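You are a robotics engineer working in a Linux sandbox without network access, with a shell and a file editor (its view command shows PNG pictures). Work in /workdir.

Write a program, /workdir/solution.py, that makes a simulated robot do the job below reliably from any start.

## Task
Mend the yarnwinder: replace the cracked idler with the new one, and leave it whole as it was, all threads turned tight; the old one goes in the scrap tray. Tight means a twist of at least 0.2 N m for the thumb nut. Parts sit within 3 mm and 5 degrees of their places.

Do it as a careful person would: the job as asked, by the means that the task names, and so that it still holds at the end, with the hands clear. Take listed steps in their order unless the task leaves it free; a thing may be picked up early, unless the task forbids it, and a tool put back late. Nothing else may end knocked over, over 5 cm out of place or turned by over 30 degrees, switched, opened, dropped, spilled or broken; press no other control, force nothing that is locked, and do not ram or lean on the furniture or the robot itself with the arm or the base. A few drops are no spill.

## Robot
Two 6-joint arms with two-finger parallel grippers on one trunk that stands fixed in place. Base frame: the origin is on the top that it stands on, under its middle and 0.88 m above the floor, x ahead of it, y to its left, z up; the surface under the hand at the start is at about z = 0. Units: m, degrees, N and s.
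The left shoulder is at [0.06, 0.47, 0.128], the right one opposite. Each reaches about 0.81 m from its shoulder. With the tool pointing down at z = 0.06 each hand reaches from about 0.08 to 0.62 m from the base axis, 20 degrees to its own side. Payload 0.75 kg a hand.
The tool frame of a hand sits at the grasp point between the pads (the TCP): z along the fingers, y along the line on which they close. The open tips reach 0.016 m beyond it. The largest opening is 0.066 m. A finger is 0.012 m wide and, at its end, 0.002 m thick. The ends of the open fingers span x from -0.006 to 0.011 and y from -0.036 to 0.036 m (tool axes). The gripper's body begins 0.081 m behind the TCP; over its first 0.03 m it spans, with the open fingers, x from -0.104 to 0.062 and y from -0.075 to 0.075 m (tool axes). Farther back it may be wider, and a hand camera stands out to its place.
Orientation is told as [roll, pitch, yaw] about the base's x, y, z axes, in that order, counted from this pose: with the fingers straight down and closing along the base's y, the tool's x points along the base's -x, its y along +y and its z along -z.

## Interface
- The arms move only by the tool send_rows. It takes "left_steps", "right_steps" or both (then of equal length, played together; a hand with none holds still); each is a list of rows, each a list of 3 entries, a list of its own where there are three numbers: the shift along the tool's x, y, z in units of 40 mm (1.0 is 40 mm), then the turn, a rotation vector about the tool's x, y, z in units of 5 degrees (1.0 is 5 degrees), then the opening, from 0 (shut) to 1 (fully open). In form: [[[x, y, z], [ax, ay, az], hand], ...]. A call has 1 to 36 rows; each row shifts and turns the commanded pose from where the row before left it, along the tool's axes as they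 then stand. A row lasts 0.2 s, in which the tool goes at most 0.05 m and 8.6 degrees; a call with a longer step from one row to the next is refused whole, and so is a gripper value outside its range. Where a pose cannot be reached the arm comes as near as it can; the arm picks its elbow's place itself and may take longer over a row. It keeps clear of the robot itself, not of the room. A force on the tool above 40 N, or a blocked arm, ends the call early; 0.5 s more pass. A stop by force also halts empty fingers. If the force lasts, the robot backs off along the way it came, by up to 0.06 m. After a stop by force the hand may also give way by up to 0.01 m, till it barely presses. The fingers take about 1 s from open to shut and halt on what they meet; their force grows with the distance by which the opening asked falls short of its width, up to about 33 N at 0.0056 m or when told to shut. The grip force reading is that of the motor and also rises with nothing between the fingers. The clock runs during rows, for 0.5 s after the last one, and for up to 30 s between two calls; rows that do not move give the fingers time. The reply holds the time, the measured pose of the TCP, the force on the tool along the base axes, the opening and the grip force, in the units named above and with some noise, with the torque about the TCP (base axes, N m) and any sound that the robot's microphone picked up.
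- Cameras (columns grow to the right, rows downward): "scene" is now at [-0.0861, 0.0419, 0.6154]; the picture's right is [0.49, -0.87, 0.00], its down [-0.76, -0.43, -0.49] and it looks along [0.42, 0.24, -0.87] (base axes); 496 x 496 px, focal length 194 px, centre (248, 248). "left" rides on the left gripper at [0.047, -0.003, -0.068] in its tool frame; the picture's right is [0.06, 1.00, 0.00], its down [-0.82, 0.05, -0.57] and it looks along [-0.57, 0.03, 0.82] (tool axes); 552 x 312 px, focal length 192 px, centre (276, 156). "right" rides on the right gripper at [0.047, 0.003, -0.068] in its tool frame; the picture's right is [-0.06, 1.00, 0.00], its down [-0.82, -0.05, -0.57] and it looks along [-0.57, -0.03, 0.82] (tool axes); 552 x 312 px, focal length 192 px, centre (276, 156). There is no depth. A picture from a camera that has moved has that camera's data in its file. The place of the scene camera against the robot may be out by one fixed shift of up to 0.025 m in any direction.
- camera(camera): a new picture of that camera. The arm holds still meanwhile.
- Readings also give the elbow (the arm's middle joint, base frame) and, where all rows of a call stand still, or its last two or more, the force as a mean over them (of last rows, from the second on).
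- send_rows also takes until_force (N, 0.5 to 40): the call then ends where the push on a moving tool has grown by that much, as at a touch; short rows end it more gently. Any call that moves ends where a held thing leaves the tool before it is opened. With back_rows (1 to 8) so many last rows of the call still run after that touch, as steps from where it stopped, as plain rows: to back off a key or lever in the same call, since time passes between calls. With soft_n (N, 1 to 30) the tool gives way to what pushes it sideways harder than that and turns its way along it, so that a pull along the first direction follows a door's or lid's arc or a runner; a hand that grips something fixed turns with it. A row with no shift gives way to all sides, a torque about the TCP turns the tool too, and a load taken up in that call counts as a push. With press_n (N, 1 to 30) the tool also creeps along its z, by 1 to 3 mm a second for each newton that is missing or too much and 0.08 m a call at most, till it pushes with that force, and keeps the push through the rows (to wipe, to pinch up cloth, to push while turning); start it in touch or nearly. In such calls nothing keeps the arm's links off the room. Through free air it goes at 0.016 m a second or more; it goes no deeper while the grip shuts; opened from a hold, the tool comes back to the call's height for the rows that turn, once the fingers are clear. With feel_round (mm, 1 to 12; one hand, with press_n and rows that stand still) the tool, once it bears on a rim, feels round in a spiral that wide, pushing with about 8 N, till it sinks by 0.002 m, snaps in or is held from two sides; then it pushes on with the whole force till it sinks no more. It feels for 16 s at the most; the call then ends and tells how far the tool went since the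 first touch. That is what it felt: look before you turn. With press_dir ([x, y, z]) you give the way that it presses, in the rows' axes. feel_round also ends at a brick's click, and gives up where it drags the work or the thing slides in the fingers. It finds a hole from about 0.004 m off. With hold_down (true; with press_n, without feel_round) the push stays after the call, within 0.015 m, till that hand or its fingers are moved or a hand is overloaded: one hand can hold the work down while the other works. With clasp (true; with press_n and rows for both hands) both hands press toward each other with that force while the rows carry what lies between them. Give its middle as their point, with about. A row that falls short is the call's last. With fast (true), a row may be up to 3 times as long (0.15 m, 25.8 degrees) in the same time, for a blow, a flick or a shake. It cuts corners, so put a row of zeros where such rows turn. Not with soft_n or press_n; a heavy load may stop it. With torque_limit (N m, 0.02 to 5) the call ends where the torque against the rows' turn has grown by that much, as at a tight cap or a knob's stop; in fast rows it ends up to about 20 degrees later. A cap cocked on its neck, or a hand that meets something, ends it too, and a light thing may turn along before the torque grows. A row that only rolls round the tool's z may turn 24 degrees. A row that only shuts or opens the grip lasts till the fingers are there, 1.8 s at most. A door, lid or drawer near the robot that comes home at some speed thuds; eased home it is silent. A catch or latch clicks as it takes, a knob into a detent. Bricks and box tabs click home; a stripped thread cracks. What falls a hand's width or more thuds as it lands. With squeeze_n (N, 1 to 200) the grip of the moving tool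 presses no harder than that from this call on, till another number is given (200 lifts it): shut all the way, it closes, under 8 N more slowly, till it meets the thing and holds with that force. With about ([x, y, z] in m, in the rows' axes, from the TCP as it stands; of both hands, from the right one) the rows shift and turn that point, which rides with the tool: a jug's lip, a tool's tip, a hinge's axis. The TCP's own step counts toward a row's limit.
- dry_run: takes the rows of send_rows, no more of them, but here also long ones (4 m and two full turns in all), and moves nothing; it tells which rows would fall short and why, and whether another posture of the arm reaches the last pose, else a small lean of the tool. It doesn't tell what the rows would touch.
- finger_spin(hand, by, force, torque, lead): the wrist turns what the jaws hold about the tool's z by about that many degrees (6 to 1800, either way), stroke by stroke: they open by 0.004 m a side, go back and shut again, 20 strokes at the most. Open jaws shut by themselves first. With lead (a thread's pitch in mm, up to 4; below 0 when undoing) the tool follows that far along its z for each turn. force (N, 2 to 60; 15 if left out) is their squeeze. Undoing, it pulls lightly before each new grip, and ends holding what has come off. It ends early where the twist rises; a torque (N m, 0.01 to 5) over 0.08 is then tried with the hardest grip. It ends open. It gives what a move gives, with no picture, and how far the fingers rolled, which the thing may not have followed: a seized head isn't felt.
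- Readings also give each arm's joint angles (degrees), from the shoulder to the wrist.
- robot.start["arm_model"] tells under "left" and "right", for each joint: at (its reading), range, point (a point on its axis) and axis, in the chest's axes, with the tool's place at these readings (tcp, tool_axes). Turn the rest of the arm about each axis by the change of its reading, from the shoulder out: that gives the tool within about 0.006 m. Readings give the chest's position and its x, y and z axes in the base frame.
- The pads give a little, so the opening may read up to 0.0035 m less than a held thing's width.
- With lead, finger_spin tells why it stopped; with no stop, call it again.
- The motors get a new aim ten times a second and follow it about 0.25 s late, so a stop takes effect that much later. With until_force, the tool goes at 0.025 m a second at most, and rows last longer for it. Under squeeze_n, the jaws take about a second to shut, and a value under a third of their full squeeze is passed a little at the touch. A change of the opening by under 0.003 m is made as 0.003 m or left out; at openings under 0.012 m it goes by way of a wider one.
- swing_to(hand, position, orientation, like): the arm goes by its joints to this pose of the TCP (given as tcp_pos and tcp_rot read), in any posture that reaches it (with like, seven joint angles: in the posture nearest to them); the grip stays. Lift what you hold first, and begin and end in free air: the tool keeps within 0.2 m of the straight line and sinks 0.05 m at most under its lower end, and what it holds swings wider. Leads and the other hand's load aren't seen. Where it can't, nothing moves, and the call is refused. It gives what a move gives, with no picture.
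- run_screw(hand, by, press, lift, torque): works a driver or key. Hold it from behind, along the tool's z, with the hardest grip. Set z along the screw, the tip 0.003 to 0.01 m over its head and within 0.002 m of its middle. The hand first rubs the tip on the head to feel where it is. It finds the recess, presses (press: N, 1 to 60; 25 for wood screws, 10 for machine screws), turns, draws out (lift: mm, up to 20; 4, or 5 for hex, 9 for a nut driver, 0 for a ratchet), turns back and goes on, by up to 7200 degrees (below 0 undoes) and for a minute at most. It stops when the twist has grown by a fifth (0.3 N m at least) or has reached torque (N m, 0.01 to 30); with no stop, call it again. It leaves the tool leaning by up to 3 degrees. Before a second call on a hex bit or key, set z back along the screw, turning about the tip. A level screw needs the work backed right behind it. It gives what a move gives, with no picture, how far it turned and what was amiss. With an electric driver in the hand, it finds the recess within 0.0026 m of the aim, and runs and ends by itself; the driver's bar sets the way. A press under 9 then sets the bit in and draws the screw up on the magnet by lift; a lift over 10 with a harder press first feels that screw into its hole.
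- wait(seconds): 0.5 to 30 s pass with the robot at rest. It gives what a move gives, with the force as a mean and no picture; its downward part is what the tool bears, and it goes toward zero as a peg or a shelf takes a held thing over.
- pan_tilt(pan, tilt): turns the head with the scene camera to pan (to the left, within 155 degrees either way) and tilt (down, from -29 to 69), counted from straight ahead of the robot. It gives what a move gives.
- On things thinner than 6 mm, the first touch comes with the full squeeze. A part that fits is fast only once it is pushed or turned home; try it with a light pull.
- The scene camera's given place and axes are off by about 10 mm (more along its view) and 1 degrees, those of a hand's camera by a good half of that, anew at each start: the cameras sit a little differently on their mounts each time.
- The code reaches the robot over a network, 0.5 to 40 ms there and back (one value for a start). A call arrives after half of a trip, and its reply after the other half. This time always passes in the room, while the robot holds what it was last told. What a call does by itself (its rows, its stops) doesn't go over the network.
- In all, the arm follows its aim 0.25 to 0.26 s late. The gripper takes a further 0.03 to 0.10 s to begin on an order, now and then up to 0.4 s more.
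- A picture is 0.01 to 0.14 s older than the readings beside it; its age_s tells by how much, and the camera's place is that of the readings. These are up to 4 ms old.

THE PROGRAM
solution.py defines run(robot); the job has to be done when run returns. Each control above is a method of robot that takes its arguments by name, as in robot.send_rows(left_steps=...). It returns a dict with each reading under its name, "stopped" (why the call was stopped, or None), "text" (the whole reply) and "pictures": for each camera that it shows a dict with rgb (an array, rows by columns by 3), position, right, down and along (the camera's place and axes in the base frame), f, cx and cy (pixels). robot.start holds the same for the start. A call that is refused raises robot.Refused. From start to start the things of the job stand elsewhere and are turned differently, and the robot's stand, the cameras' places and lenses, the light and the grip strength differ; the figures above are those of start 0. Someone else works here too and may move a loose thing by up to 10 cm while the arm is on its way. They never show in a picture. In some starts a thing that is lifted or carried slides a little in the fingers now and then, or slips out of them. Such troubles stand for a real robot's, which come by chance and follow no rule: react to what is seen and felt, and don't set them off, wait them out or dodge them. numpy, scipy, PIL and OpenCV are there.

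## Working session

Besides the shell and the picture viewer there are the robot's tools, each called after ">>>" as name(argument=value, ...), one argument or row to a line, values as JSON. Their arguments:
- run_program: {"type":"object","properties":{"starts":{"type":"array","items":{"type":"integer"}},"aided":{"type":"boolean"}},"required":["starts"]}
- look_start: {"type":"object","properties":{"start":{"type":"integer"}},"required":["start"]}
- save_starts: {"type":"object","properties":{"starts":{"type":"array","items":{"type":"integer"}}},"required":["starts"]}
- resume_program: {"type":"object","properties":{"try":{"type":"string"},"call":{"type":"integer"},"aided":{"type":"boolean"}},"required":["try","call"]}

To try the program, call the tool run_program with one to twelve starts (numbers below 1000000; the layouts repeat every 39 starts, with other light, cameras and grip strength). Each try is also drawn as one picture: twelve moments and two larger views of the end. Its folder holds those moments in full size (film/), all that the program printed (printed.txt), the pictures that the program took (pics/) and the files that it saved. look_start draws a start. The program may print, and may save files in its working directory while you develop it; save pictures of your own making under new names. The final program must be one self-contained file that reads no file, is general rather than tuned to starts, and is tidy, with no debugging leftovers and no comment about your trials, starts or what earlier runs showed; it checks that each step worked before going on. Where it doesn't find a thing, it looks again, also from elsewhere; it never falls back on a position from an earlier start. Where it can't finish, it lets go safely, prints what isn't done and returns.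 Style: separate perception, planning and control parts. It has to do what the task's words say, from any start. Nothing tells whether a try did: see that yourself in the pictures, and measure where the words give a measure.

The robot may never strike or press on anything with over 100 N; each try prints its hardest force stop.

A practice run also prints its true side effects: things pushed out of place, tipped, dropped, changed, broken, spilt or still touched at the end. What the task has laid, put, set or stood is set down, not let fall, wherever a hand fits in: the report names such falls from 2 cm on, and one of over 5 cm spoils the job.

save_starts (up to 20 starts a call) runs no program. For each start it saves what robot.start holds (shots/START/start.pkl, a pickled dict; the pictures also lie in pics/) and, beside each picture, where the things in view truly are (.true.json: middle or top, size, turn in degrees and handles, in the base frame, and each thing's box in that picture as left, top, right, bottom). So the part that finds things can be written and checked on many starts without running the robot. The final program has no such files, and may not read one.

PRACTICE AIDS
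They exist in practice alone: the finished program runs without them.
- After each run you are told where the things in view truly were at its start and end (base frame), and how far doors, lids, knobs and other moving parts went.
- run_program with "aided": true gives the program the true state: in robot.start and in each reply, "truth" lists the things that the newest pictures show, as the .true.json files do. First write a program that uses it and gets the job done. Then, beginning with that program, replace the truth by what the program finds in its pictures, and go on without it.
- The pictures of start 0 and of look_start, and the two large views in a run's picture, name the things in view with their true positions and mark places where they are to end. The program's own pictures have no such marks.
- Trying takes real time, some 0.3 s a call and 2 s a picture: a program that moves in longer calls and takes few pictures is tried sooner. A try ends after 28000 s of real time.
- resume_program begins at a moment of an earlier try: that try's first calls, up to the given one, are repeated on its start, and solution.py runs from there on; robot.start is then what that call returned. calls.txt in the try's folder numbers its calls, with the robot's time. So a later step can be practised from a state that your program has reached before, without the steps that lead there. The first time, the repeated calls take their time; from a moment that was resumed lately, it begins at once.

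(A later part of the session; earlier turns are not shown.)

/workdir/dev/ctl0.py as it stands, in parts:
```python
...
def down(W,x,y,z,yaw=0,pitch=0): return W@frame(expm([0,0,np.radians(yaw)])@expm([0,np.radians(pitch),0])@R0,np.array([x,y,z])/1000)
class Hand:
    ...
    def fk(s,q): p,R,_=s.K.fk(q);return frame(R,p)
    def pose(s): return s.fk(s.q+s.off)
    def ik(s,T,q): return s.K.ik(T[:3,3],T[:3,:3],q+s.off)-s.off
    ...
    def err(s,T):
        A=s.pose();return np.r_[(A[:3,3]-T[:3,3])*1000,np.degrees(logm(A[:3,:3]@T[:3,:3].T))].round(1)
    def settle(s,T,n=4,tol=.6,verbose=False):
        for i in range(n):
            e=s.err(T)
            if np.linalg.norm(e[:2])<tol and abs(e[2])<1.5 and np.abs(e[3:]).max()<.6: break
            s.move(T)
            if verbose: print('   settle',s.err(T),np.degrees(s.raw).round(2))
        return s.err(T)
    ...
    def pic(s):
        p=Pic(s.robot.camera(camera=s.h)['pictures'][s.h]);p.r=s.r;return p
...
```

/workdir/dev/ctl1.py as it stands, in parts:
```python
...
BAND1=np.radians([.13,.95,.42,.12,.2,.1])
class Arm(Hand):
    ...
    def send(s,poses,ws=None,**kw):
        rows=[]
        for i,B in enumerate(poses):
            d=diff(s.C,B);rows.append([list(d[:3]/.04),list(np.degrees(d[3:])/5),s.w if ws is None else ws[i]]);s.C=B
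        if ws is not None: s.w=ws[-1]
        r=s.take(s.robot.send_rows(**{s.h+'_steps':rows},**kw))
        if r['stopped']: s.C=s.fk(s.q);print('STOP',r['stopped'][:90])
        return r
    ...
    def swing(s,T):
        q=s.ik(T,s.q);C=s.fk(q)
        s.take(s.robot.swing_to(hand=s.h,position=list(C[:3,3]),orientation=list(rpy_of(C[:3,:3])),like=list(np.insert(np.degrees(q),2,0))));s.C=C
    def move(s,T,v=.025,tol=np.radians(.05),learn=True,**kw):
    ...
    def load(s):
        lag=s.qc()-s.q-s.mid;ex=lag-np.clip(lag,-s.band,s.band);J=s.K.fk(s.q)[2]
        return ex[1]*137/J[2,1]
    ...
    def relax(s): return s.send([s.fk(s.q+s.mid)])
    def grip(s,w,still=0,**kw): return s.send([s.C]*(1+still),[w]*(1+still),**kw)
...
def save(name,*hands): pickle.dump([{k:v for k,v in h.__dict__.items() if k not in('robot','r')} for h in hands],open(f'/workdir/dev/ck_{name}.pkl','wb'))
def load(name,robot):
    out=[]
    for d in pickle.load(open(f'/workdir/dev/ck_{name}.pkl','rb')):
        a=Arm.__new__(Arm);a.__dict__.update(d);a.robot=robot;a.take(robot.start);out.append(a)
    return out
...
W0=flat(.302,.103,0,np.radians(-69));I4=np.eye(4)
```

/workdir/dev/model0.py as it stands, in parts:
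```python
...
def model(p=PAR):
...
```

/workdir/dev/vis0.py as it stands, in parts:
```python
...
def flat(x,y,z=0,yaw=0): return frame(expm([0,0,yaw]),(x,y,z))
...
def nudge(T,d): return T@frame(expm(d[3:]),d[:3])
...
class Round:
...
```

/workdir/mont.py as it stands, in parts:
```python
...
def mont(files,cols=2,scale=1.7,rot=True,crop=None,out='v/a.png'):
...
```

View /workdir/runs/021_start0/film.png

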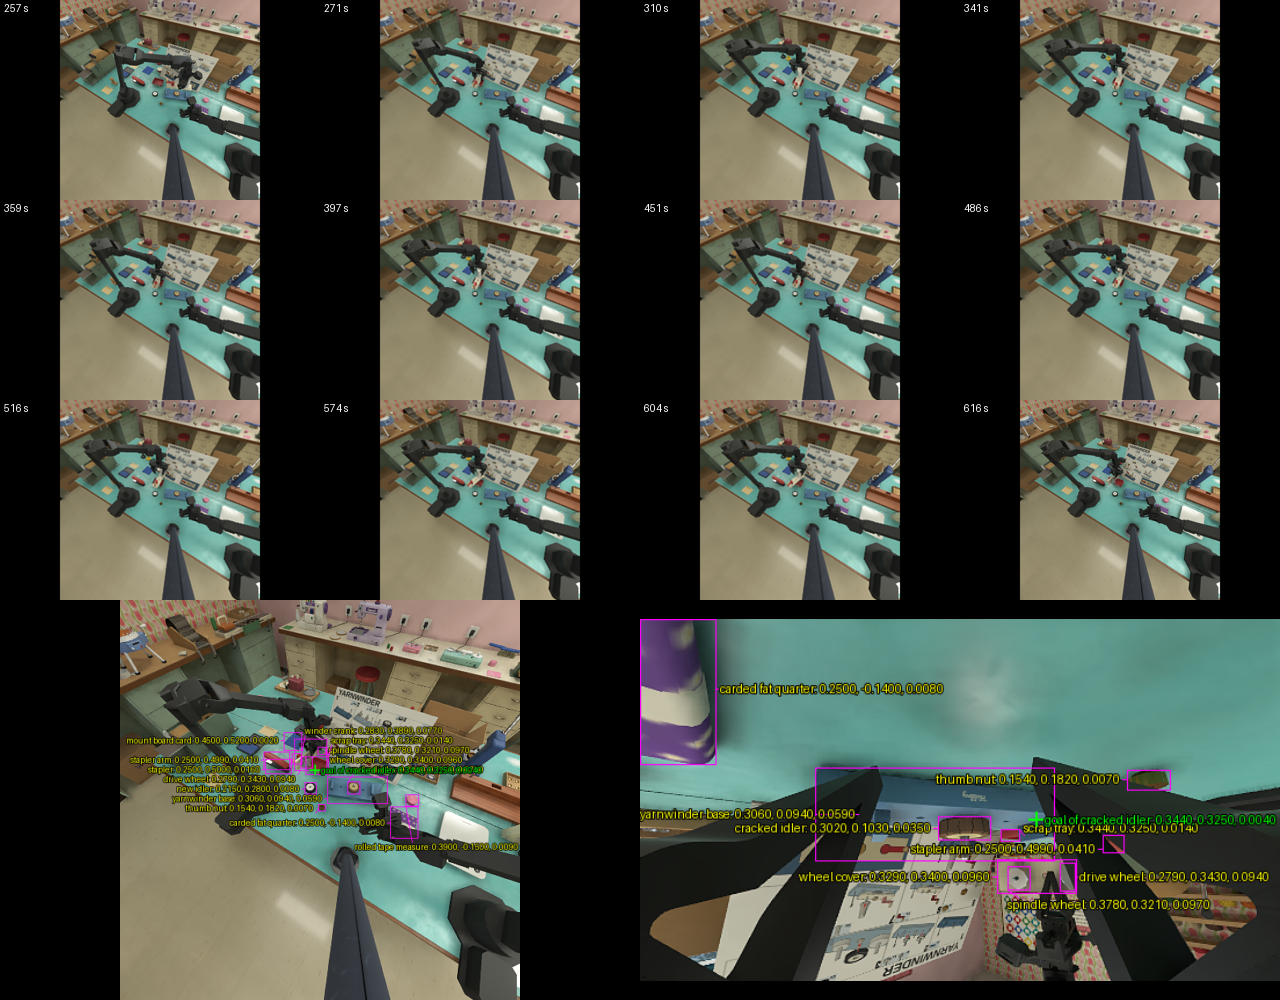

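```bash
cd /workdir; cat shots/0/pics/000_scene.true.json | tr -d ' \n' | head -c 4000; echo; ls v | head -50; ls pics
```

```text
{"time_s":0.0,"things":[{"name":"yarnwinderbase","centre":[0.306,0.093,0.059],"size":[0.24,0.096,0.117],"yaw":-69.0,"tilt":0,"foot_top_z":[0.0,0.117],"box":[258,222,331,253]},{"name":"drivewheel","centre":[0.282,0.155,0.043],"size":[0.054,0.054,0.068],"yaw":-69.0,"tilt":1,"foot_top_z":[0.009,0.078]},{"name":"newidler","centre":[0.215,0.28,0.008],"size":[0.054,0.054,0.016],"yaw":-80.0,"tilt":0,"foot_top_z":[0.0,0.016],"box":[229,226,243,240]},{"name":"wheelcover","centre":[0.3,0.108,0.051],"size":[0.192,0.054,0.009],"yaw":-69.0,"tilt":0,"foot_top_z":[0.046,0.055],"box":[261,222,316,241]},{"name":"thumbnut","centre":[0.302,0.103,0.062],"size":[0.028,0.028,0.014],"yaw":-69.0,"tilt":0,"foot_top_z":[0.055,0.069],"box":[287,224,295,232]},{"name":"windercrank","centre":[0.274,0.176,0.087],"size":[0.067,0.022,0.06],"yaw":-69.0,"tilt":1,"foot_top_z":[0.056,0.117],"box":[260,213,279,229]},{"name":"windingcone","centre":[0.319,0.06,0.099],"size":[0.048,0.046,0.084],"yaw":-69.0,"tilt":0,"foot_top_z":[0.057,0.141],"box":[297,213,315,236]},{"name":"crackedidler","centre":[0.302,0.103,0.035],"size":[0.054,0.054,0.016],"yaw":-69.0,"tilt":0,"foot_top_z":[0.027,0.043]},{"name":"scraptray","top":[0.348,0.327,0.004],"size":[0.092,0.067],"yaw":-82.0},{"name":"scraptray","centre":[0.348,0.327,0.014],"size":[0.1,0.075,0.028],"yaw":-82.0,"tilt":0,"foot_top_z":[0.0,0.028],"box":[229,192,257,215]},{"name":"bagsealerplug","centre":[0.393,-0.57,0.085],"size":[0.036,0.04,0.043],"yaw":-90.0,"tilt":90,"foot_top_z":[0.065,0.105]},{"name":"staplerarm","centre":[0.25,0.499,0.041],"handles":[[0.25,0.54,0.056]],"moves":"turns","axis":[-1.0,0.0,0.0],"pivot":[0.25,0.441,0.024],"now":-0.0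,"shut_open":[0.0,9.0],"box":[178,188,210,210]},{"name":"pastepot","centre":[0.51,0.4,0.015],"size":[0.062,0.062,0.029],"yaw":-90.0,"tilt":0,"foot_top_z":[0.0,0.029],"box":[241,166,253,181]},{"name":"stapler","centre":[0.25,0.5,0.016],"size":[0.15,0.038,0.032],"yaw":-90.0,"tilt":0,"foot_top_z":[0.0,0.032],"box":[180,197,212,215]},{"name":"mountboardcard","centre":[0.45,0.52,0.002],"size":[0.1,0.11,0.003],"yaw":-90.0,"tilt":0,"foot_top_z":[0.0,0.003],"box":[203,164,234,186]},{"name":"kitchenscaletarebutton","centre":[0.214,-0.425,0.019],"handles":[[0.214,-0.425,0.021]],"moves":"slides","axis":[0.0,0.0,-1.0],"now":-0.0,"shut_open":[0.0,0.002],"box":[439,332,446,338]}]}
a.png
b.png
```

```bash
cd /workdir; cat > solution.py <<'EOF'
import sys; sys.path.insert(0,'/workdir/dev')
from ctl1 import *
@wrap
def run(robot):
    a,b=load('d',robot);W=W0@flat(-.001,0);Y=flat(.348,.327,0,np.radians(-82));free=np.radians([0,-1.1,-.25,0,-.05,0]);held=a.mid.copy()
    def cam(tag):
        r=robot.camera(camera='left');t={t['name']:t for t in r['truth'] if 'centre' in t}
        if tag: print(tag,*[f"{n[:2]} {(app(inv(Y),t[n]['centre'])*1000).round().astype(int)} {t[n]['yaw']:.0f} t{t[n]['tilt']}" for n in ('wheel cover','drive wheel','spindle wheel','scrap tray') if n in t])
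        return t
    a.move(down(W,0,0,190));g=0;corr=np.zeros(2)
    S=Y@flat(-.036,-.0235,0,np.radians(20.5))@flat(.0555,0);a.move(down(S,0,0,190))
    for dx,dy,dyaw in [(0,0,0),(3,3,0),(-3,-3,2),(3,-3,-2),(-3,3,0)]:
        S=Y@flat(-.036+dx/1000,-.0235+dy/1000,0,np.radians(20.5+dyaw))@flat(.0555,0)
        P=lambda z:down(S,g+corr[0],corr[1],z)
        a.move(P(90));a.settle(P(90),tol=1)
        t=cam('');corr-=app(inv(S),t['wheel cover']['centre'])[:2]*1000+(5.5,0)
        a.move(P(90));a.settle(P(90),tol=1)
        for z in range(84,56,-4): a.move(P(z),v=.002,learn=z>70)
        cam(f'{dx},{dy} held');a.relax();a.grip(1,3);a.mid=free.copy();a.move(P(100),v=.01);a.move(P(130));cam('  free');robot.wait(seconds=30);robot.wait(seconds=30);t=cam('  60 s')['wheel cover']
        U=flat(*t['centre'][:2],0,np.radians(t['yaw']));g=-14;z0=t['centre'][2]*1000+11
        G=lambda z:down(U,5.5+g+corr[0],corr[1],z0+z)
        a.move(G(0),v=.01);a.settle(G(0),tol=1);a.grip(0,3);a.mid=held.copy()
        for z in (5,10,20,40): a.move(G(z),v=.004)
        cam('  lifted')
    print(corr)
EOF
```

```text
(no output)
```

>>> resume_program(
  try="016_start0",
  call=84,
  aided=true,
)

```text
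start 0: the program ran to its end; ended at 696 s after 160 calls; force stops 0; side effects: mend cover is still touched; picture: runs/022_start0/film.png
truly, at the start (base frame, m): yarnwinder base middle [0.306, 0.093, 0.059], turned -69.0 degrees; drive wheel middle [0.282, 0.155, 0.043], turned -69.0 degrees; new idler middle [0.215, 0.28, 0.008], turned -80.0 degrees; wheel cover middle [0.3, 0.108, 0.051], turned -69.0 degrees; thumb nut middle [0.302, 0.103, 0.062], turned -69.0 degrees; winder crank middle [0.274, 0.176, 0.087], turned -69.0 degrees; winding cone middle [0.319, 0.06, 0.099], turned -69.0 degrees; cracked idler middle [0.302, 0.103, 0.035], turned -69.0 degrees; scrap tray top [0.348, 0.327, 0.004], turned -82.0 degrees; scrap tray middle [0.348, 0.327, 0.014], turned -82.0 degrees; bag sealer plug middle [0.393, -0.57, 0.085], turned -90.0 degrees; stapler arm middle [0.25, 0.499, 0.041], turned to -0.0 degrees (shut 0.0, open 9.0); paste pot middle [0.51, 0.4, 0.015], turned -90.0 degrees; stapler middle [0.25, 0.5, 0.016], turned -90.0 degrees; mount board card middle [0.45, 0.52, 0.002], turned -90.0 degrees; kitchen scale tare button middle [0.214, -0.425, 0.019], slid to -0.0 (shut 0.0, open 0.002)
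truly, at the end (base frame, m): yarnwinder base middle [0.306, 0.094, 0.059], turned -69.0 degrees; drive wheel middle [0.322, 0.364, 0.079], turned -60.0 degrees; spindle wheel middle [0.369, 0.274, 0.08], turned -63.0 degrees; new idler middle [0.215, 0.28, 0.008], turned -80.0 degrees; wheel cover middle [0.345, 0.321, 0.089], turned -62.0 degrees; thumb nut middle [0.154, 0.182, 0.007], turned 81.0 degrees; winder crank middle [0.31, 0.384, 0.123], turned -60.0 degrees; winding cone middle [0.369, 0.274, 0.136], turned -63.0 degrees; cracked idler middle [0.302, 0.103, 0.035], turned -69.0 degrees; scrap tray top [0.347, 0.327, 0.004], turned -82.0 degrees; scrap tray middle [0.347, 0.327, 0.014], turned -82.0 degrees; carded fat quarter middle [0.25, -0.14, 0.008], turned 0.0 degrees; stapler middle [0.25, 0.5, 0.016], turned -90.0 degrees; paste pot middle [0.51, 0.4, 0.015], turned -90.0 degrees; stapler arm middle [0.25, 0.499, 0.041], turned to -0.0 degrees (shut 0.0, open 9.0); mount board card middle [0.45, 0.52, 0.002], turned -90.0 degrees
truly, parts that move: stapler arm turns from 0 (shut) to 9 (open) degrees: -0 at the start, -0 to -0 on the way, -0 at the end; kitchen scale tare button slides from 0 (shut) to 2 (open) mm: -0 at the start, -0 to -0 on the way, -0 at the end
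0,0 held wh [12 -4 52] -62 t1 dr [-34 -21  44] -62 t0 sp [62 15 44] -61 t1 sc [ 0  0 14] -82 t0
  free wh [13 -4 49] -62 t0 dr [-34 -21  44] -62 t0 sp [61 14 43] -62 t7 sc [ 0  0 14] -82 t0
  60 s wh [13 -4 49] -62 t0 dr [-34 -21  44] -62 t0 sp [61 14 43] -62 t7 sc [ 0  0 14] -82 t0
  lifted wh [13 -4 92] -62 t1 dr [-33 -21  82] -62 t1 sp [63 14 83] -62 t1 sc [ 0  0 14] -82 t0
3,3 held wh [14 -2 52] -62 t1 dr [-32 -20  44] -61 t0 sp [64 16 44] -61 t1 sc [ 0  0 14] -82 t0
  free wh [15 -2 49] -62 t1 dr [-31 -19  44] -61 t0 sp [64 15 42] -61 t7 sc [ 0  0 14] -82 t0
  60 s wh [15 -2 49] -62 t1 dr [-31 -19  44] -61 t0 sp [64 15 42] -61 t7 sc [ 0  0 14] -82 t0
  lifted wh [15 -2 90] -62 t1 dr [-31 -19  80] -61 t1 sp [65 16 80] -62 t1 sc [ 0  0 14] -82 t0
-3,-3 held wh [ 8 -6 51] -60 t1 dr [-38 -25  44] -59 t0 sp [56 13 44] -60 t2 sc [ 0  0 14] -82 t0
  free wh [ 8 -6 49] -60 t0 dr [-38 -25  44] -59 t0 sp [56 13 44] -60 t2 sc [ 0  0 14] -82 t0
  60 s wh [ 8 -6 49] -60 t0 dr [-38 -25  44] -59 t0 sp [56 13 44] -60 t2 sc [ 0  0 14] -82 t0
  lifted wh [ 7 -6 90] -60 t1 dr [-38 -25  80] -58 t1 sp [57 14 80] -59 t1 sc [ 0  0 14] -82 t0
3,-3 held wh [ 14 -12  51] -63 t0 dr [-32 -29  44] -62 t0 sp [63  4 43] -62 t4 sc [ 0  0 14] -82 t0
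  free wh [ 14 -13  49] -63 t1 dr [-32 -29  44] -62 t0 sp [63  3 42] -63 t7 sc [ 0  0 14] -82 t0
  60 s wh [ 14 -13  49] -63 t1 dr [-32 -29  44] -62 t0 sp [63  3 42] -63 t7 sc [ 0  0 14] -82 t0
  lifted wh [ 17 -13  90] -63 t1 dr [-30 -29  80] -62 t1 sp [67  4 81] -63 t1 sc [ 0  0 14] -82 t0
-3,3 held wh [ 7 -4 50] -62 t1 dr [-40 -21  44] -60 t0 sp [56 14 44] -62 t2 sc [ 0  0 14] -82 t0
  free wh [ 6 -4 49] -62 t0 dr [-39 -21  44] -60 t0 sp [56 14 44] -62 t2 sc [ 0 -1 14] -82 t0
  60 s wh [ 6 -4 49] -62 t0 dr [-39 -21  44] -60 t0 sp [56 14 44] -62 t2 sc [ 0 -1 14] -82 t0
  lifted wh [ 6 -4 89] -62 t0 dr [-40 -21  79] -60 t0 sp [55 13 80] -63 t0 sc [ 0 -1 14] -82 t0
[-3.8566 -0.2457]
```

```bash
cd /workdir; tail -2 runs/022_start0/calls.txt | cut -c1-150; cat >> dev/ctl1.py <<'EOF'
def path(s,poses,tol=np.radians(.05),**kw):
    q=s.q;sg=np.zeros(6);cmds=[]
    for T in poses:
        q1=s.ik(T,q);m=np.abs(q1-q)>tol;sg=np.where(m,np.sign(q1-q),0);cmds.append(s.fk(q1+s.mid+sg*s.band));q=q1
    for k in range(0,len(cmds),36):
        r=s.send(cmds[k:k+36],**kw)
        if r['stopped']: break
    return r
Arm.path=path
def things(robot):
    r=robot.camera(camera='left');return {t['name']:t for t in r['truth'] if 'centre' in t}
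def tpose(t,dx=0): return flat(t['centre'][0],t['centre'][1],0,np.radians(t['yaw']))@flat(dx/1000,0)
EOF
cat > solution.py <<'EOF'
import sys; sys.path.insert(0,'/workdir/dev')
from ctl1 import *
@wrap
def run(robot):
    a,b=load('d',robot);W=W0@flat(-.001,0);a.w=0;T=a.pose();T[2,3]+=.03;a.swing(T)
    g=-14;corr=np.zeros(3);rng=np.random.default_rng(1)
    def state():
        t=things(robot);B=tpose(t['yarnwinder base'],-10.5);f=lambda n:app(inv(B),t[n]['centre'])*1000
        return t,B,f
    def show(tag):
        t,B,f=state();print(tag,'cov',(f('wheel cover')+(5.5,0,-50.5)).round(),t['wheel cover']['tilt'],'dr',(f('drive wheel')+(55.5,0,-43)).round(),t['drive wheel']['yaw'],t['drive wheel']['tilt'],'sp',(f('spindle wheel')-(47,0,43)).round(),t['spindle wheel']['yaw'],t['spindle wheel']['tilt'],'B',(B[:2,3]*1000).round(),t['yarnwinder base']['yaw'])
        return f('drive wheel')[2]-43,f('spindle wheel')[2]-43
    a.move(down(W,g,0,150));dz=0
    for trial in range(10):
        t,W,f=state();off=np.r_[rng.uniform(-1.3,1.3,2),rng.uniform(-.5,.5)]
        P=lambda lift,yaw=0,x=0,y=0:down(W@flat(x/1000,y/1000,0,np.radians(yaw+corr[2])),g+corr[0],corr[1],61+dz+lift)
        for k in range(3 if trial==0 else 1):
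            a.move(P(26),v=.01);a.settle(P(26));t,W,f=state();e=a.err(P(26))
            d,s=f('drive wheel'),f('spindle wheel');corr[:2]-=(d[:2]+s[:2]+(8.5,0))/2-(W[:2,:2].T@e[:2]);corr[2]-=np.degrees((s[1]-d[1])/102.5);dz-=f('wheel cover')[2]-50.5-26-e[2]
        O=lambda lift,yaw=0,x=0:P(lift,off[2]+yaw,off[0]+x,off[1])
        a.move(O(23));a.settle(O(23));a.move(O(18),v=.002);a.settle(O(18));a.move(O(13),v=.002,learn=False)
        z=show(f'{trial} {off.round(1)}')
        if max(z)>14.5:
            a.path([O(13,amp*np.sin(ph),0) for amp in (7,6,5,4,3,2) for ph in np.arange(1,7)*np.pi/3]);z=show('    wig')
        a.move(O(26),v=.003,learn=False)
    save('f',a)
EOF
```

```text
243 696.3 s send_rows
244 696.4 s camera
```

>>> resume_program(
  try="022_start0",
  call=244,
  aided=true,
)

```text
start 0: the program ran to its end; ended at 860 s after 168 calls; force stops 0; side effects: mend cover is still touched; picture: runs/023_start0/film.png
truly, at the start (base frame, m): yarnwinder base middle [0.306, 0.093, 0.059], turned -69.0 degrees; drive wheel middle [0.282, 0.155, 0.043], turned -69.0 degrees; new idler middle [0.215, 0.28, 0.008], turned -80.0 degrees; wheel cover middle [0.3, 0.108, 0.051], turned -69.0 degrees; thumb nut middle [0.302, 0.103, 0.062], turned -69.0 degrees; winder crank middle [0.274, 0.176, 0.087], turned -69.0 degrees; winding cone middle [0.319, 0.06, 0.099], turned -69.0 degrees; cracked idler middle [0.302, 0.103, 0.035], turned -69.0 degrees; scrap tray top [0.348, 0.327, 0.004], turned -82.0 degrees; scrap tray middle [0.348, 0.327, 0.014], turned -82.0 degrees; bag sealer plug middle [0.393, -0.57, 0.085], turned -90.0 degrees; stapler arm middle [0.25, 0.499, 0.041], turned to -0.0 degrees (shut 0.0, open 9.0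); paste pot middle [0.51, 0.4, 0.015], turned -90.0 degrees; stapler middle [0.25, 0.5, 0.016], turned -90.0 degrees; mount board card middle [0.45, 0.52, 0.002], turned -90.0 degrees; kitchen scale tare button middle [0.214, -0.425, 0.019], slid to -0.0 (shut 0.0, open 0.002)
truly, at the end (base frame, m): yarnwinder base middle [0.306, 0.094, 0.059], turned -69.0 degrees; drive wheel middle [0.28, 0.158, 0.067], turned -54.0 degrees; spindle wheel middle [0.317, 0.063, 0.065], turned -66.0 degrees; new idler middle [0.215, 0.28, 0.008], turned -80.0 degrees; wheel cover middle [0.299, 0.112, 0.076], turned -69.0 degrees; thumb nut middle [0.154, 0.182, 0.007], turned 81.0 degrees; winder crank middle [0.268, 0.176, 0.112], turned -54.0 degrees; winding cone middle [0.318, 0.062, 0.121], turned -66.0 degrees; cracked idler middle [0.302, 0.103, 0.035], turned -69.0 degrees; scrap tray top [0.347, 0.327, 0.004], turned -82.0 degrees; carded fat quarter middle [0.25, -0.14, 0.008], turned 0.0 degrees; yarnwinder leaflet middle [0.53, 0.145, 0.133], turned -90.0 degrees; scrap tray middle [0.347, 0.327, 0.014], turned -82.0 degrees; rolled tape measure middle [0.39, -0.15, 0.009], turned 90.0 degrees; button blank middle [0.566, -0.103, 0.009], turned 90.0 degrees; paste pot middle [0.51, 0.4, 0.015], turned -90.0 degrees
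truly, parts that move: stapler arm turns from 0 (shut) to 9 (open) degrees: -0 at the start, -0 to -0 on the way, -0 at the end; kitchen scale tare button slides from 0 (shut) to 2 (open) mm: -0 at the start, -0 to -0 on the way, -0 at the end
0 [ 0.   1.2 -0.4] cov [ 1.  1. 14.] 0 dr [ 2.  1. 16.] -68.0 1 sp [ 0.  1. 14.] -71.0 1 B [302. 104.] -69.0
    wig cov [ 1.  2. 14.] 0 dr [ 1.  1. 13.] -66.0 3 sp [-0. -0. 12.] -73.0 0 B [302. 104.] -69.0
1 [ 1.2 -0.5 -0.1] cov [-0. -0. 14.] 0 dr [ 1.  0. 13.] -65.0 0 sp [-0. -0. 13.] -71.0 0 B [302. 104.] -69.0
2 [ 0.9 -0.2  0. ] cov [ 1.  0. 14.] 0 dr [ 1.  0. 13.] -64.0 1 sp [ 0.  1. 16.] -70.0 1 B [302. 104.] -69.0
    wig cov [-0. -0. 12.] 0 dr [ 0. -1. 11.] -62.0 1 sp [-0. -0. 10.] -69.0 0 B [302. 104.] -69.0
3 [-1.2  0.7  0. ] cov [-2.  1. 16.] 0 dr [-1.  1. 16.] -61.0 0 sp [-1.  0. 16.] -69.0 0 B [302. 104.] -69.0
    wig cov [-1.  0. 16.] 0 dr [-1.  0. 16.] -60.0 0 sp [-1. -1. 14.] -70.0 2 B [302. 104.] -69.0
4 [-0.4  0.7 -0.2] cov [ 0.  1. 14.] 1 dr [ 1.  0. 12.] -60.0 1 sp [ 0.  1. 16.] -69.0 1 B [302. 104.] -69.0
    wig cov [-0. -0. 12.] 0 dr [ 0. -1. 11.] -57.0 1 sp [-0. -0. 10.] -74.0 0 B [302. 104.] -69.0
5 [-0.1 -1.  -0.1] cov [-1. -1. 14.] 0 dr [ 0. -1. 13.] -54.0 1 sp [-0. -1. 12.] -74.0 0 B [302. 104.] -69.0
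6 [-0.8 -0.6  0.3] cov [-1. -1. 18.] 0 dr [-1.  0. 16.] -54.0 1 sp [-1. -1. 16.] -73.0 1 B [302. 104.] -69.0
    wig cov [-1. -1. 14.] 0 dr [ 0. -1. 13.] -56.0 2 sp [-0. -1. 12.] -72.0 0 B [302. 104.] -69.0
7 [-0.6 -0.   0.5] cov [-0. -0. 16.] 0 dr [-0. -0. 16.] -54.0 1 sp [-0. -0. 13.] -71.0 0 B [302. 104.] -69.0
    wig cov [-0. -0. 16.] 1 dr [ 1. -1. 16.] -52.0 4 sp [ 1. -0. 13.] -69.0 1 B [302. 104.] -69.0
8 [1.2 0.6 0. ] cov [ 0.  1. 14.] 1 dr [ 2.  0. 13.] -54.0 1 sp [-0. -0. 12.] -70.0 1 B [302. 104.] -69.0
9 [-0.6 -0.9  0.5] cov [-1.  0. 18.] 1 dr [-1. -1. 16.] -52.0 0 sp [-1.  0. 16.] -69.0 1 B [302. 104.] -69.0
    wig cov [-1.  0. 16.] 1 dr [-0. -0. 15.] -56.0 2 sp [-1. -1. 14.] -67.0 1 B [302. 104.] -69.0
```

```bash
cd /workdir; ls runs | tail -3; tail -1 runs/023_start0/calls.txt; ls dev; cat runs/020_start0/solution.py; cat runs/015_start0/solution.py
```

```text
021_start0
022_start0
023_start0
412 860.1 s send_rows
__pycache__
base.py
ck_a.pkl
ck_b.pkl
ck_c.pkl
ck_d.pkl
ck_e.pkl
ck_f.pkl
ctl0.py
ctl1.py
d0.pkl
fp.pkl
model0.py
vis0.py
import sys; sys.path.insert(0,'/workdir/dev')
from ctl1 import *
NAMES=('scrap tray','yarnwinder base','wheel cover','drive wheel','spindle wheel','cracked idler','new idler')
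@wrap
def run(robot):
    a,b=load('d',robot);W=W0@flat(-.001,0);Y=flat(.348,.327,0,np.radians(-82))
    cam=lambda:tr(robot.camera(camera='left'),*NAMES)
    a.move(down(W,0,0,190));a.move(down(Y,-10,0,190));a.move(down(Y,-10,0,100));a.pic();a.settle(down(Y,-10,0,100),tol=1)
    for z in range(84,50,-4):
        T=down(Y,-10,0,z);a.move(T,v=.002,learn=z>70)
    cam();a.relax();a.grip(1,3);a.mid=np.radians([0,-1.1,-.25,0,-.05,0]);a.move(down(Y,-10,0,100),v=.01);a.move(down(Y,-10,0,190));cam();robot.camera(camera='right')
    M=model();M['base']=M['base'][:3]+[Round(0,(27,43),27,'old','knob')]
    a.move(down(W,-30,0,190));a.look(W,['base'],M);a.move(down(W,0,0,100));a.look(W,['base'],M)
    T=down(W,0,0,46);a.move(T,v=.01);a.settle(T,tol=.8);a.look(W,['base'],M);a.grip(0,3);a.show('shut',W)
    for z in range(50,98,6):
        T=down(W,0,0,z);a.move(T,v=.002)
    a.move(down(W,0,0,140));a.move(down(I4,130,60,140,-69));a.move(down(I4,130,60,30,-69));a.ease(down(I4,130,60,10,-69),lim=2,step=.004);a.relax();a.grip(1,2);a.move(down(I4,130,60,70,-69));cam()
    a.move(down(I4,130,60,140,-69));a.move(down(W,-30,0,140));a.pic();a.move(down(W,0,0,70));a.pic();a.move(down(W,-55,0,70));a.pic();a.move(down(W,0,0,140));cam()
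    save('e',a,b);print('calls',len(robot.log)-1)
import sys; sys.path.insert(0,'/workdir/dev')
from ctl1 import *
@wrap
def run(robot):
    a,W=setup0(robot);ALL=['base','cover','crank','cone','nut']
    a.swing(down(W,0,0,230));a.look(W,ALL);a.grip(.6);a.move(down(W,-5,0,120));a.look(W,ALL)
    T=down(W,0,0,76);a.move(T);a.look(W,ALL);print(a.settle(T,tol=.8));a.relax()
    turned=0
    for k in range(20):
        B=a.fk(a.ik(down(W,0,0,76+min(7.3,turned/360*1.25)),a.q)+a.mid);Rz=lambda d:nudge(B,np.radians([0,0,0,0,0,d]))
        if k==0: a.send([Rz(0),Rz(-20)],[.54]*2)
        a.send([Rz(d) for d in [-20,0,20,20,20,20,20,0,-20,-20,-20,-20]*3],([.54]*3+[0]*7+[.54]*2)*3);turned+=120
    a.send([Rz(d) for d in [-20,0,20,20,20,20,20,0,0]],[.54]*3+[0]*6);tr(robot.camera(camera='left'),'thumb nut')
    save('b',a);print('calls',len(robot.log)-1)
    if not a.ease(down(W,0,0,95),tag='up'): return
    a.move(down(W,0,0,170));a.move(down(I4,150,180,170,-69));a.move(down(I4,150,180,40,-69));a.state();a.ease(down(I4,150,180,10,-69),lim=2,step=.004,tag='dn');a.relax();a.grip(.6,2);a.move(down(I4,150,180,60,-69));tr(robot.camera(camera='left'),'thumb nut')
    a.move(down(I4,150,180,170,-69));a.grip(1);a.move(down(W,0,0,170));a.look(W,ALL[:4]);a.move(down(W,0,0,100));a.look(W,ALL[:4])
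    save('c',a);print('calls',len(robot.log)-1)
    T=down(W,0,0,62);a.move(T,v=.01);print(a.settle(T,tol=.8));a.look(W,ALL[:4]);a.grip(0,3);a.show('shut',W)
    if not a.ease(down(W,0,0,100),tag='up',lim=5,step=.003): return
    a.move(down(W,0,0,130));a.state()
    tr(robot.camera(camera='left'),'yarnwinder base','winding cone','wheel cover','winder crank','drive wheel');robot.camera(camera='scene')
    save('d',a);print('calls',len(robot.log)-1)
```

```bash
cd /workdir; cat > solution.py <<'EOF'
import sys; sys.path.insert(0,'/workdir/dev')
from ctl1 import *
@wrap
def run(robot):
    a,b=load('e',robot);W=W0@flat(-.001,0);rng=np.random.default_rng(2)
    a.off=np.radians([.8,.7,-.8,-3.9,2.0,.45])
    M=model();N=flat(.215,.28,0,np.radians(-69))
    M['new']=[Round(0,(0,16),27,'dark','dark',(1,2)),Round(0,(16,16.1),17,'white','white',(1,))]
    a.move(down(W,0,0,190));a.move(down(N,0,0,190));a.move(down(N,0,0,90));a.pic();a.move(down(N,0,0,50));a.pic()
    a.move(down(N,0,0,19.5),v=.01);print(a.settle(down(N,0,0,19.5),tol=.8));a.pic();a.grip(0,3);a.show('shut');a.pic()
    a.move(down(N,0,0,60),v=.01);a.pic();a.move(down(N,0,0,190));a.move(down(W,0,0,190));a.pic();a.move(down(W,0,0,120));a.pic()
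    corr=np.zeros(2);dz=0
    def state():
        t=things(robot);B=tpose(t['yarnwinder base'],-10.5);f=app(inv(B),t['new idler']['centre'])*1000
        return t,B,f
    def show(tag):
        t,B,f=state();print(tag,f.round(),t['new idler']['tilt'],'B',(B[:2,3]*1000).round(),t['yarnwinder base']['yaw'],'z',(a.pose()[2,3]*1000+0).round(1),'load',a.load().round(1));return f[2]
    for trial in range(7):
        t,W,f=state();off=rng.uniform(-1.4,1.4,2)
        P=lambda z,x=0,y=0:down(W,corr[0]+x,corr[1]+y,z+11+dz)
        for k in range(3 if trial==0 else 1):
            a.move(P(80),v=.01);a.settle(P(80));t,W,f=state();e=a.err(P(80));corr-=f[:2]-W[:2,:2].T@e[:2];dz-=f[2]-80-e[2]
        O=lambda z,x=0,y=0:P(z,off[0]+x,off[1]+y)
        a.move(O(78));a.settle(O(78));a.move(O(67),v=.002,learn=False);z=show(f'{trial} {off.round(1)}')
        if z<71:
            a.move(O(57),v=.002,learn=False);z=show('    57')
            if z>60: a.path([O(57,amp*np.sin(ph),amp*np.cos(ph)) for amp in (.7,1.4,2) for ph in np.arange(1,9)*np.pi/4]);z=show('    wig')
            if z<=60: a.move(O(35),v=.003,learn=False);z=show('    35')
        a.move(O(80),v=.003,learn=False)
    print(corr,dz);save('g',a)
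EOF
```

```text
(no output)
```

>>> resume_program(
  try="020_start0",
  call=139,
  aided=true,
)

```text
start 0: the program ran to its end; ended at 446 s after 151 calls; force stops 0; side effects: mend idler is still touched; picture: runs/024_start0/film.png
truly, at the start (base frame, m): yarnwinder base middle [0.306, 0.093, 0.059], turned -69.0 degrees; drive wheel middle [0.282, 0.155, 0.043], turned -69.0 degrees; new idler middle [0.215, 0.28, 0.008], turned -80.0 degrees; wheel cover middle [0.3, 0.108, 0.051], turned -69.0 degrees; thumb nut middle [0.302, 0.103, 0.062], turned -69.0 degrees; winder crank middle [0.274, 0.176, 0.087], turned -69.0 degrees; winding cone middle [0.319, 0.06, 0.099], turned -69.0 degrees; cracked idler middle [0.302, 0.103, 0.035], turned -69.0 degrees; scrap tray top [0.348, 0.327, 0.004], turned -82.0 degrees; scrap tray middle [0.348, 0.327, 0.014], turned -82.0 degrees; bag sealer plug middle [0.393, -0.57, 0.085], turned -90.0 degrees; stapler arm middle [0.25, 0.499, 0.041], turned to -0.0 degrees (shut 0.0, open 9.0); paste pot middle [0.51, 0.4, 0.015], turned -90.0 degrees; stapler middle [0.25, 0.5, 0.016], turned -90.0 degrees; mount board card middle [0.45, 0.52, 0.002], turned -90.0 degrees; kitchen scale tare button middle [0.214, -0.425, 0.019], slid to -0.0 (shut 0.0, open 0.002)
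truly, at the end (base frame, m): yarnwinder base middle [0.306, 0.094, 0.059], turned -69.0 degrees; drive wheel middle [0.344, 0.4, 0.041], turned -87.0 degrees; spindle wheel middle [0.357, 0.3, 0.042], turned -85.0 degrees; new idler middle [0.306, 0.102, 0.08], turned -81.0 degrees; wheel cover middle [0.351, 0.353, 0.049], turned -83.0 degrees; thumb nut middle [0.154, 0.182, 0.007], turned 81.0 degrees; winder crank middle [0.342, 0.428, 0.082], turned -87.0 degrees; winding cone middle [0.356, 0.307, 0.098], turned -85.0 degrees; cracked idler middle [0.133, 0.053, 0.008], turned -68.0 degrees; scrap tray top [0.348, 0.327, 0.004], turned -82.0 degrees; carded fat quarter middle [0.25, -0.14, 0.008], turned 0.0 degrees; yarnwinder leaflet middle [0.53, 0.145, 0.133], turned -90.0 degrees; scrap tray middle [0.348, 0.327, 0.014], turned -82.0 degrees; rolled tape measure middle [0.39, -0.15, 0.009], turned 90.0 degrees; button blank middle [0.566, -0.103, 0.009], turned 90.0 degrees; paste pot middle [0.51, 0.4, 0.015], turned -90.0 degrees
truly, parts that move: stapler arm turns from 0 (shut) to 9 (open) degrees: -0 at the start, -0 to -0 on the way, -0 at the end; kitchen scale tare button slides from 0 (shut) to 2 (open) mm: -0 at the start, -0 to -0 on the way, -0 at the end
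[-0.1  0.   0.3  0.2  0.1  0.1]
 322.3 shut [214.2 280.5  18.9] [ -0.2   0.2 -69. ] F [0.3, -0.3, 11.6] T [0.37, 0.08, 0.01] w 0.0476 31.3 
0 [-0.7 -0.6] [-1.  0. 66.] 0 B [302. 104.] -69.0 z 77.3 load -0.0
    57 [-0. -0. 58.] 0 B [302. 104.] -69.0 z 68.5 load -0.0
    35 [-0. -0. 35.] 1 B [302. 104.] -69.0 z 45.8 load -0.0
1 [ 0.9 -1.1] [ 2.  0. 66.] 0 B [302. 104.] -69.0 z 77.0 load -0.0
    57 [ 1.  0. 62.] 1 B [302. 104.] -69.0 z 72.4 load -2.1
    wig [-0. -0. 54.] 0 B [302. 104.] -69.0 z 65.1 load -0.0
    35 [ 1. -1. 35.] 0 B [302. 104.] -69.0 z 45.8 load -0.0
2 [0.3 0.6] [-1.  1. 66.] 0 B [302. 104.] -69.0 z 77.0 load -1.6
    57 [ 0.  1. 61.] 1 B [302. 104.] -69.0 z 72.1 load -3.9
    wig [-0. -0. 54.] 0 B [302. 104.] -69.0 z 64.8 load -0.0
    35 [-0. -0. 36.] 0 B [302. 104.] -69.0 z 47.2 load -1.4
3 [-0.9 -1.2] [ 0.  2. 74.] 1 B [302. 104.] -69.0 z 84.8 load -3.7
4 [-0.6  0.4] [ 0.  1. 68.] 1 B [302. 104.] -69.0 z 79.4 load -0.5
    57 [ 0.  1. 61.] 1 B [302. 104.] -69.0 z 72.1 load -1.8
    wig [-0. -0. 57.] 0 B [302. 104.] -69.0 z 68.1 load -0.1
    35 [-0. -0. 37.] 1 B [302. 104.] -69.0 z 48.2 load -2.5
5 [ 0.2 -1. ] [ 2.  1. 75.] 1 B [302. 104.] -69.0 z 85.9 load -4.0
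6 [-0.2  0.5] [ 3.  4. 75.] 2 B [302. 104.] -69.0 z 86.1 load -3.7
[-2.7877 -0.5   ] 1.1102230246251565e-16
```

```bash
cd /workdir; ls runs/024_start0/pics/*.png | xargs -n1 basename | tr '\n' ' '; python3 - <<'EOF'
import glob,sys
sys.path.insert(0,'.')
from mont import mont
fs=sorted(glob.glob('runs/024_start0/pics/*left.png'))
mont([fs[i] for i in (1,2,4,6,7,10,11,13)],2,1.3,True,None,'v/a.png')
EOF
```

```text
171_left.png 175_left.png 178_left.png 180_left.png 182_left.png 184_left.png 187_left.png 189_left.png 190_left.png 196_left.png 203_left.png 205_left.png 211_left.png 213_left.png 215_left.png 217_left.png 223_left.png 231_left.png 233_left.png 235_left.png 237_left.png 239_left.png 246_left.png 253_left.png 255_left.png 257_left.png 259_left.png 262_left.png 268_left.png 275_left.png 277_left.png 283_left.png 290_left.png 293_left.png 295_left.png 297_left.png 299_left.png 305_left.png 312_left.png 314_left.png 321_left.png 328_left.png 
```

View /workdir/v/a.png

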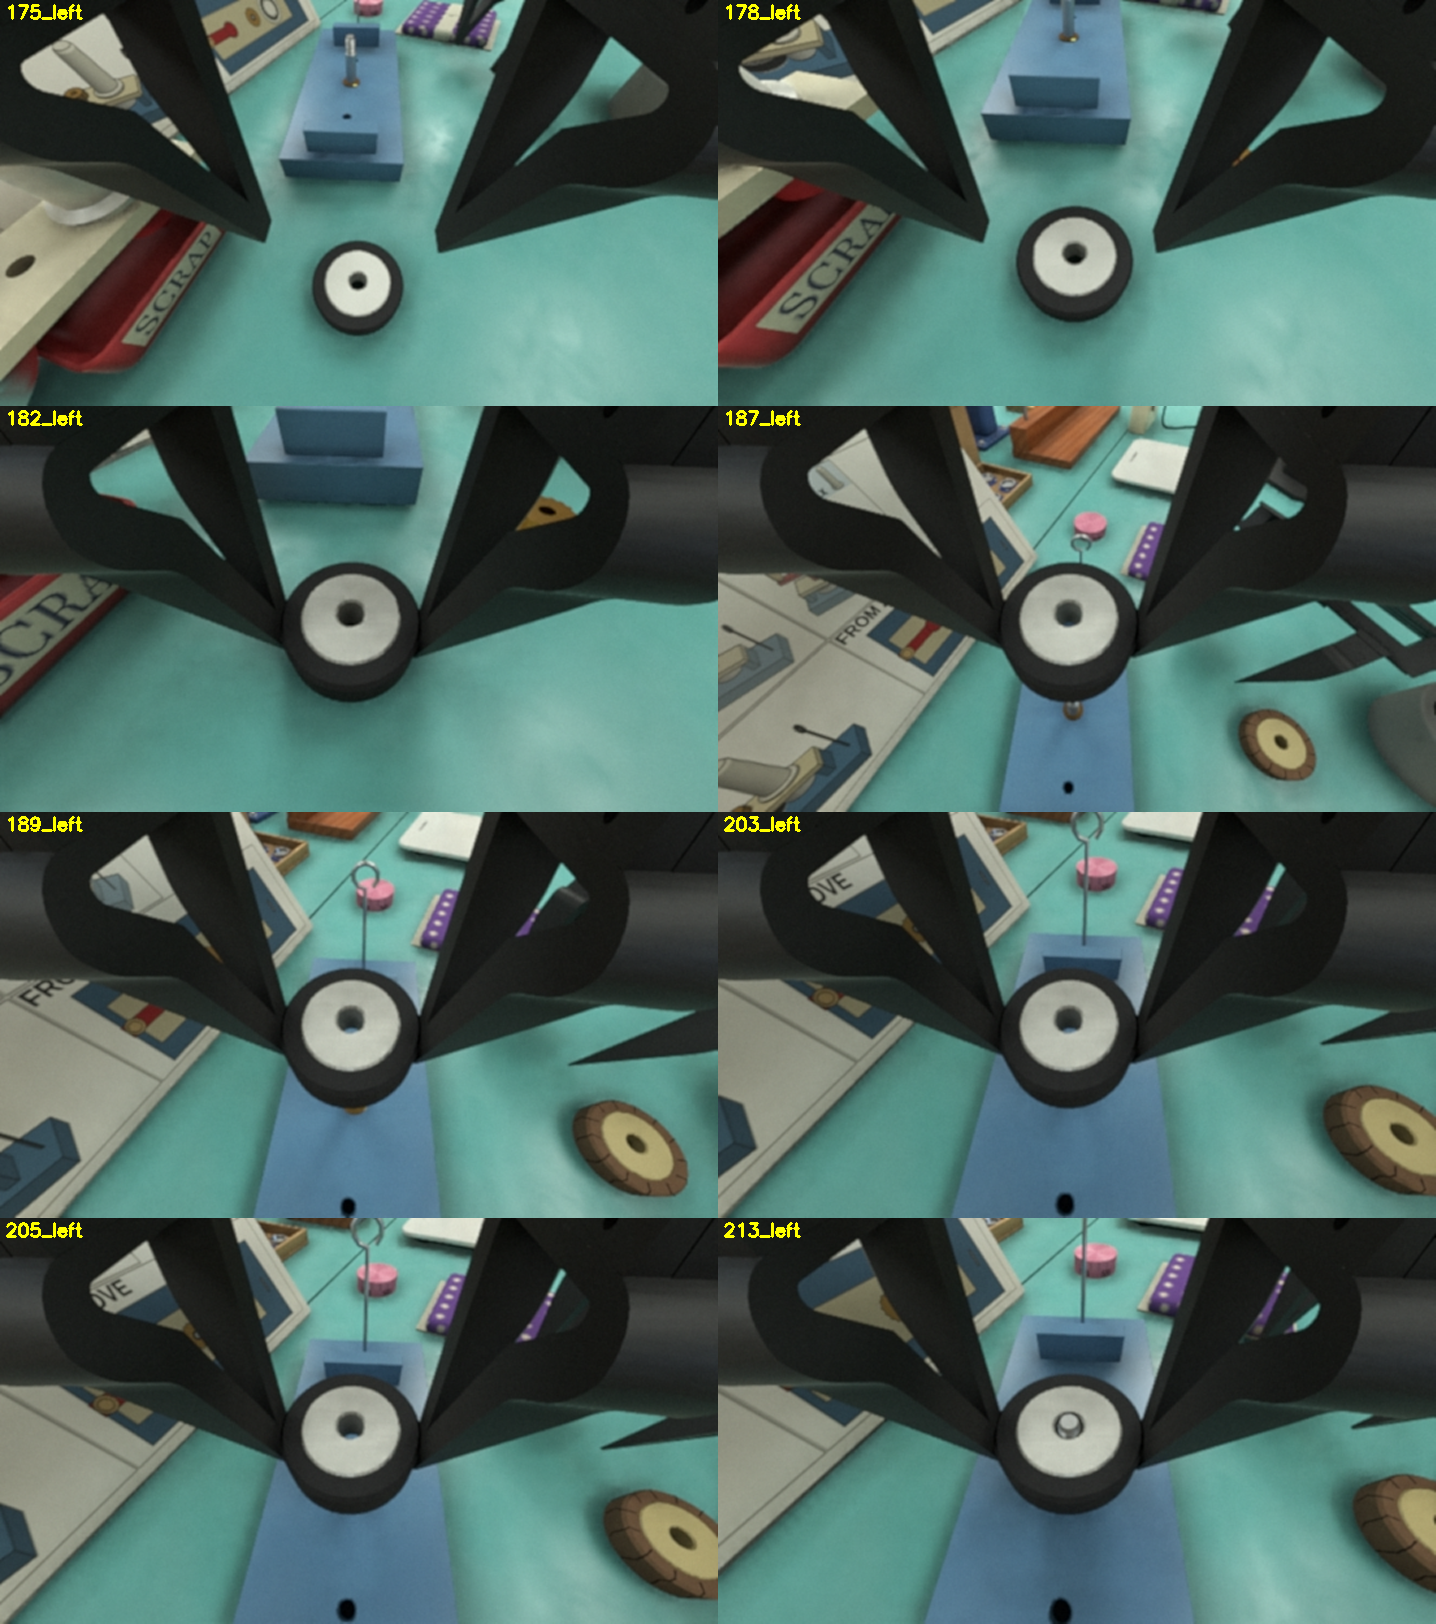

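```bash
cd /workdir; cat > solution.py <<'EOF'
import sys; sys.path.insert(0,'/workdir/dev')
from ctl1 import *
@wrap
def run(robot):
    a,=load('c',robot);W=W0@flat(-.001,0);rng=np.random.default_rng(3);a.band=BAND1.copy();a.mid=np.radians([0,-1.1,-.25,0,-.05,0])
    N=flat(.150,.180,0,np.radians(-69))
    a.move(down(W,0,0,170));a.grip(.65);a.move(down(N,0,0,170));a.move(down(N,0,0,60));a.pic()
    a.move(down(N,0,0,21),v=.01);print(a.settle(down(N,0,0,21),tol=.8));a.pic();a.grip(0,3);a.show('shut');a.pic()
    a.move(down(N,0,0,60),v=.01);a.move(down(N,0,0,170));a.move(down(W,0,0,170));a.pic();a.move(down(W,0,0,120));a.pic()
    corr=np.zeros(2);dz=0
    def state():
        t=things(robot);B=tpose(t['yarnwinder base'],-10.5);f=app(inv(B),t['thumb nut']['centre'])*1000
        return t,B,f
    def show(tag):
        t,B,f=state();print(tag,f.round(),t['thumb nut']['yaw'],t['thumb nut']['tilt'],'B',(B[:2,3]*1000).round(),t['yarnwinder base']['yaw'],'z',(a.pose()[2,3]*1000+0).round(1),'load',a.load().round(1));return f[2]
    for trial in range(6):
        t,W,f=state();off=rng.uniform(-1.4,1.4,2)*(trial<5)
        P=lambda z,x=0,y=0:down(W,corr[0]+x,corr[1]+y,z+14+dz)
        for k in range(3 if trial==0 else 1):
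            a.move(P(78),v=.01);a.settle(P(78));t,W,f=state();e=a.err(P(78));corr-=.7*(f[:2]-W[:2,:2].T@e[:2]);dz-=.7*(f[2]-78-e[2])
        O=lambda z,x=0,y=0:P(z,off[0]+x,off[1]+y)
        a.move(O(77));a.settle(O(77));a.move(O(67),v=.002,learn=False);z=show(f'{trial} {off.round(1)}')
        if z>70: a.path([O(67,amp*np.sin(ph),amp*np.cos(ph)) for amp in (.7,1.4,2) for ph in np.arange(1,9)*np.pi/4]);z=show('    wig')
        if trial<5: a.move(O(79),v=.003,learn=False)
    print(corr,dz);a.corr=corr;a.dz=dz;save('h',a);print('calls',len(robot.log)-1)
    for k in range(2):
        a.send([a.C]+[nudge(a.C,np.radians([0,0,0,0,0,d])) for d in (10,20,20,20)]);show('turn');a.grip(.54,2);show('open')
        a.send([nudge(a.C,np.radians([0,0,0,0,0,-20]))]*2);a.grip(0,3)
EOF
```

```text
(no output)
```

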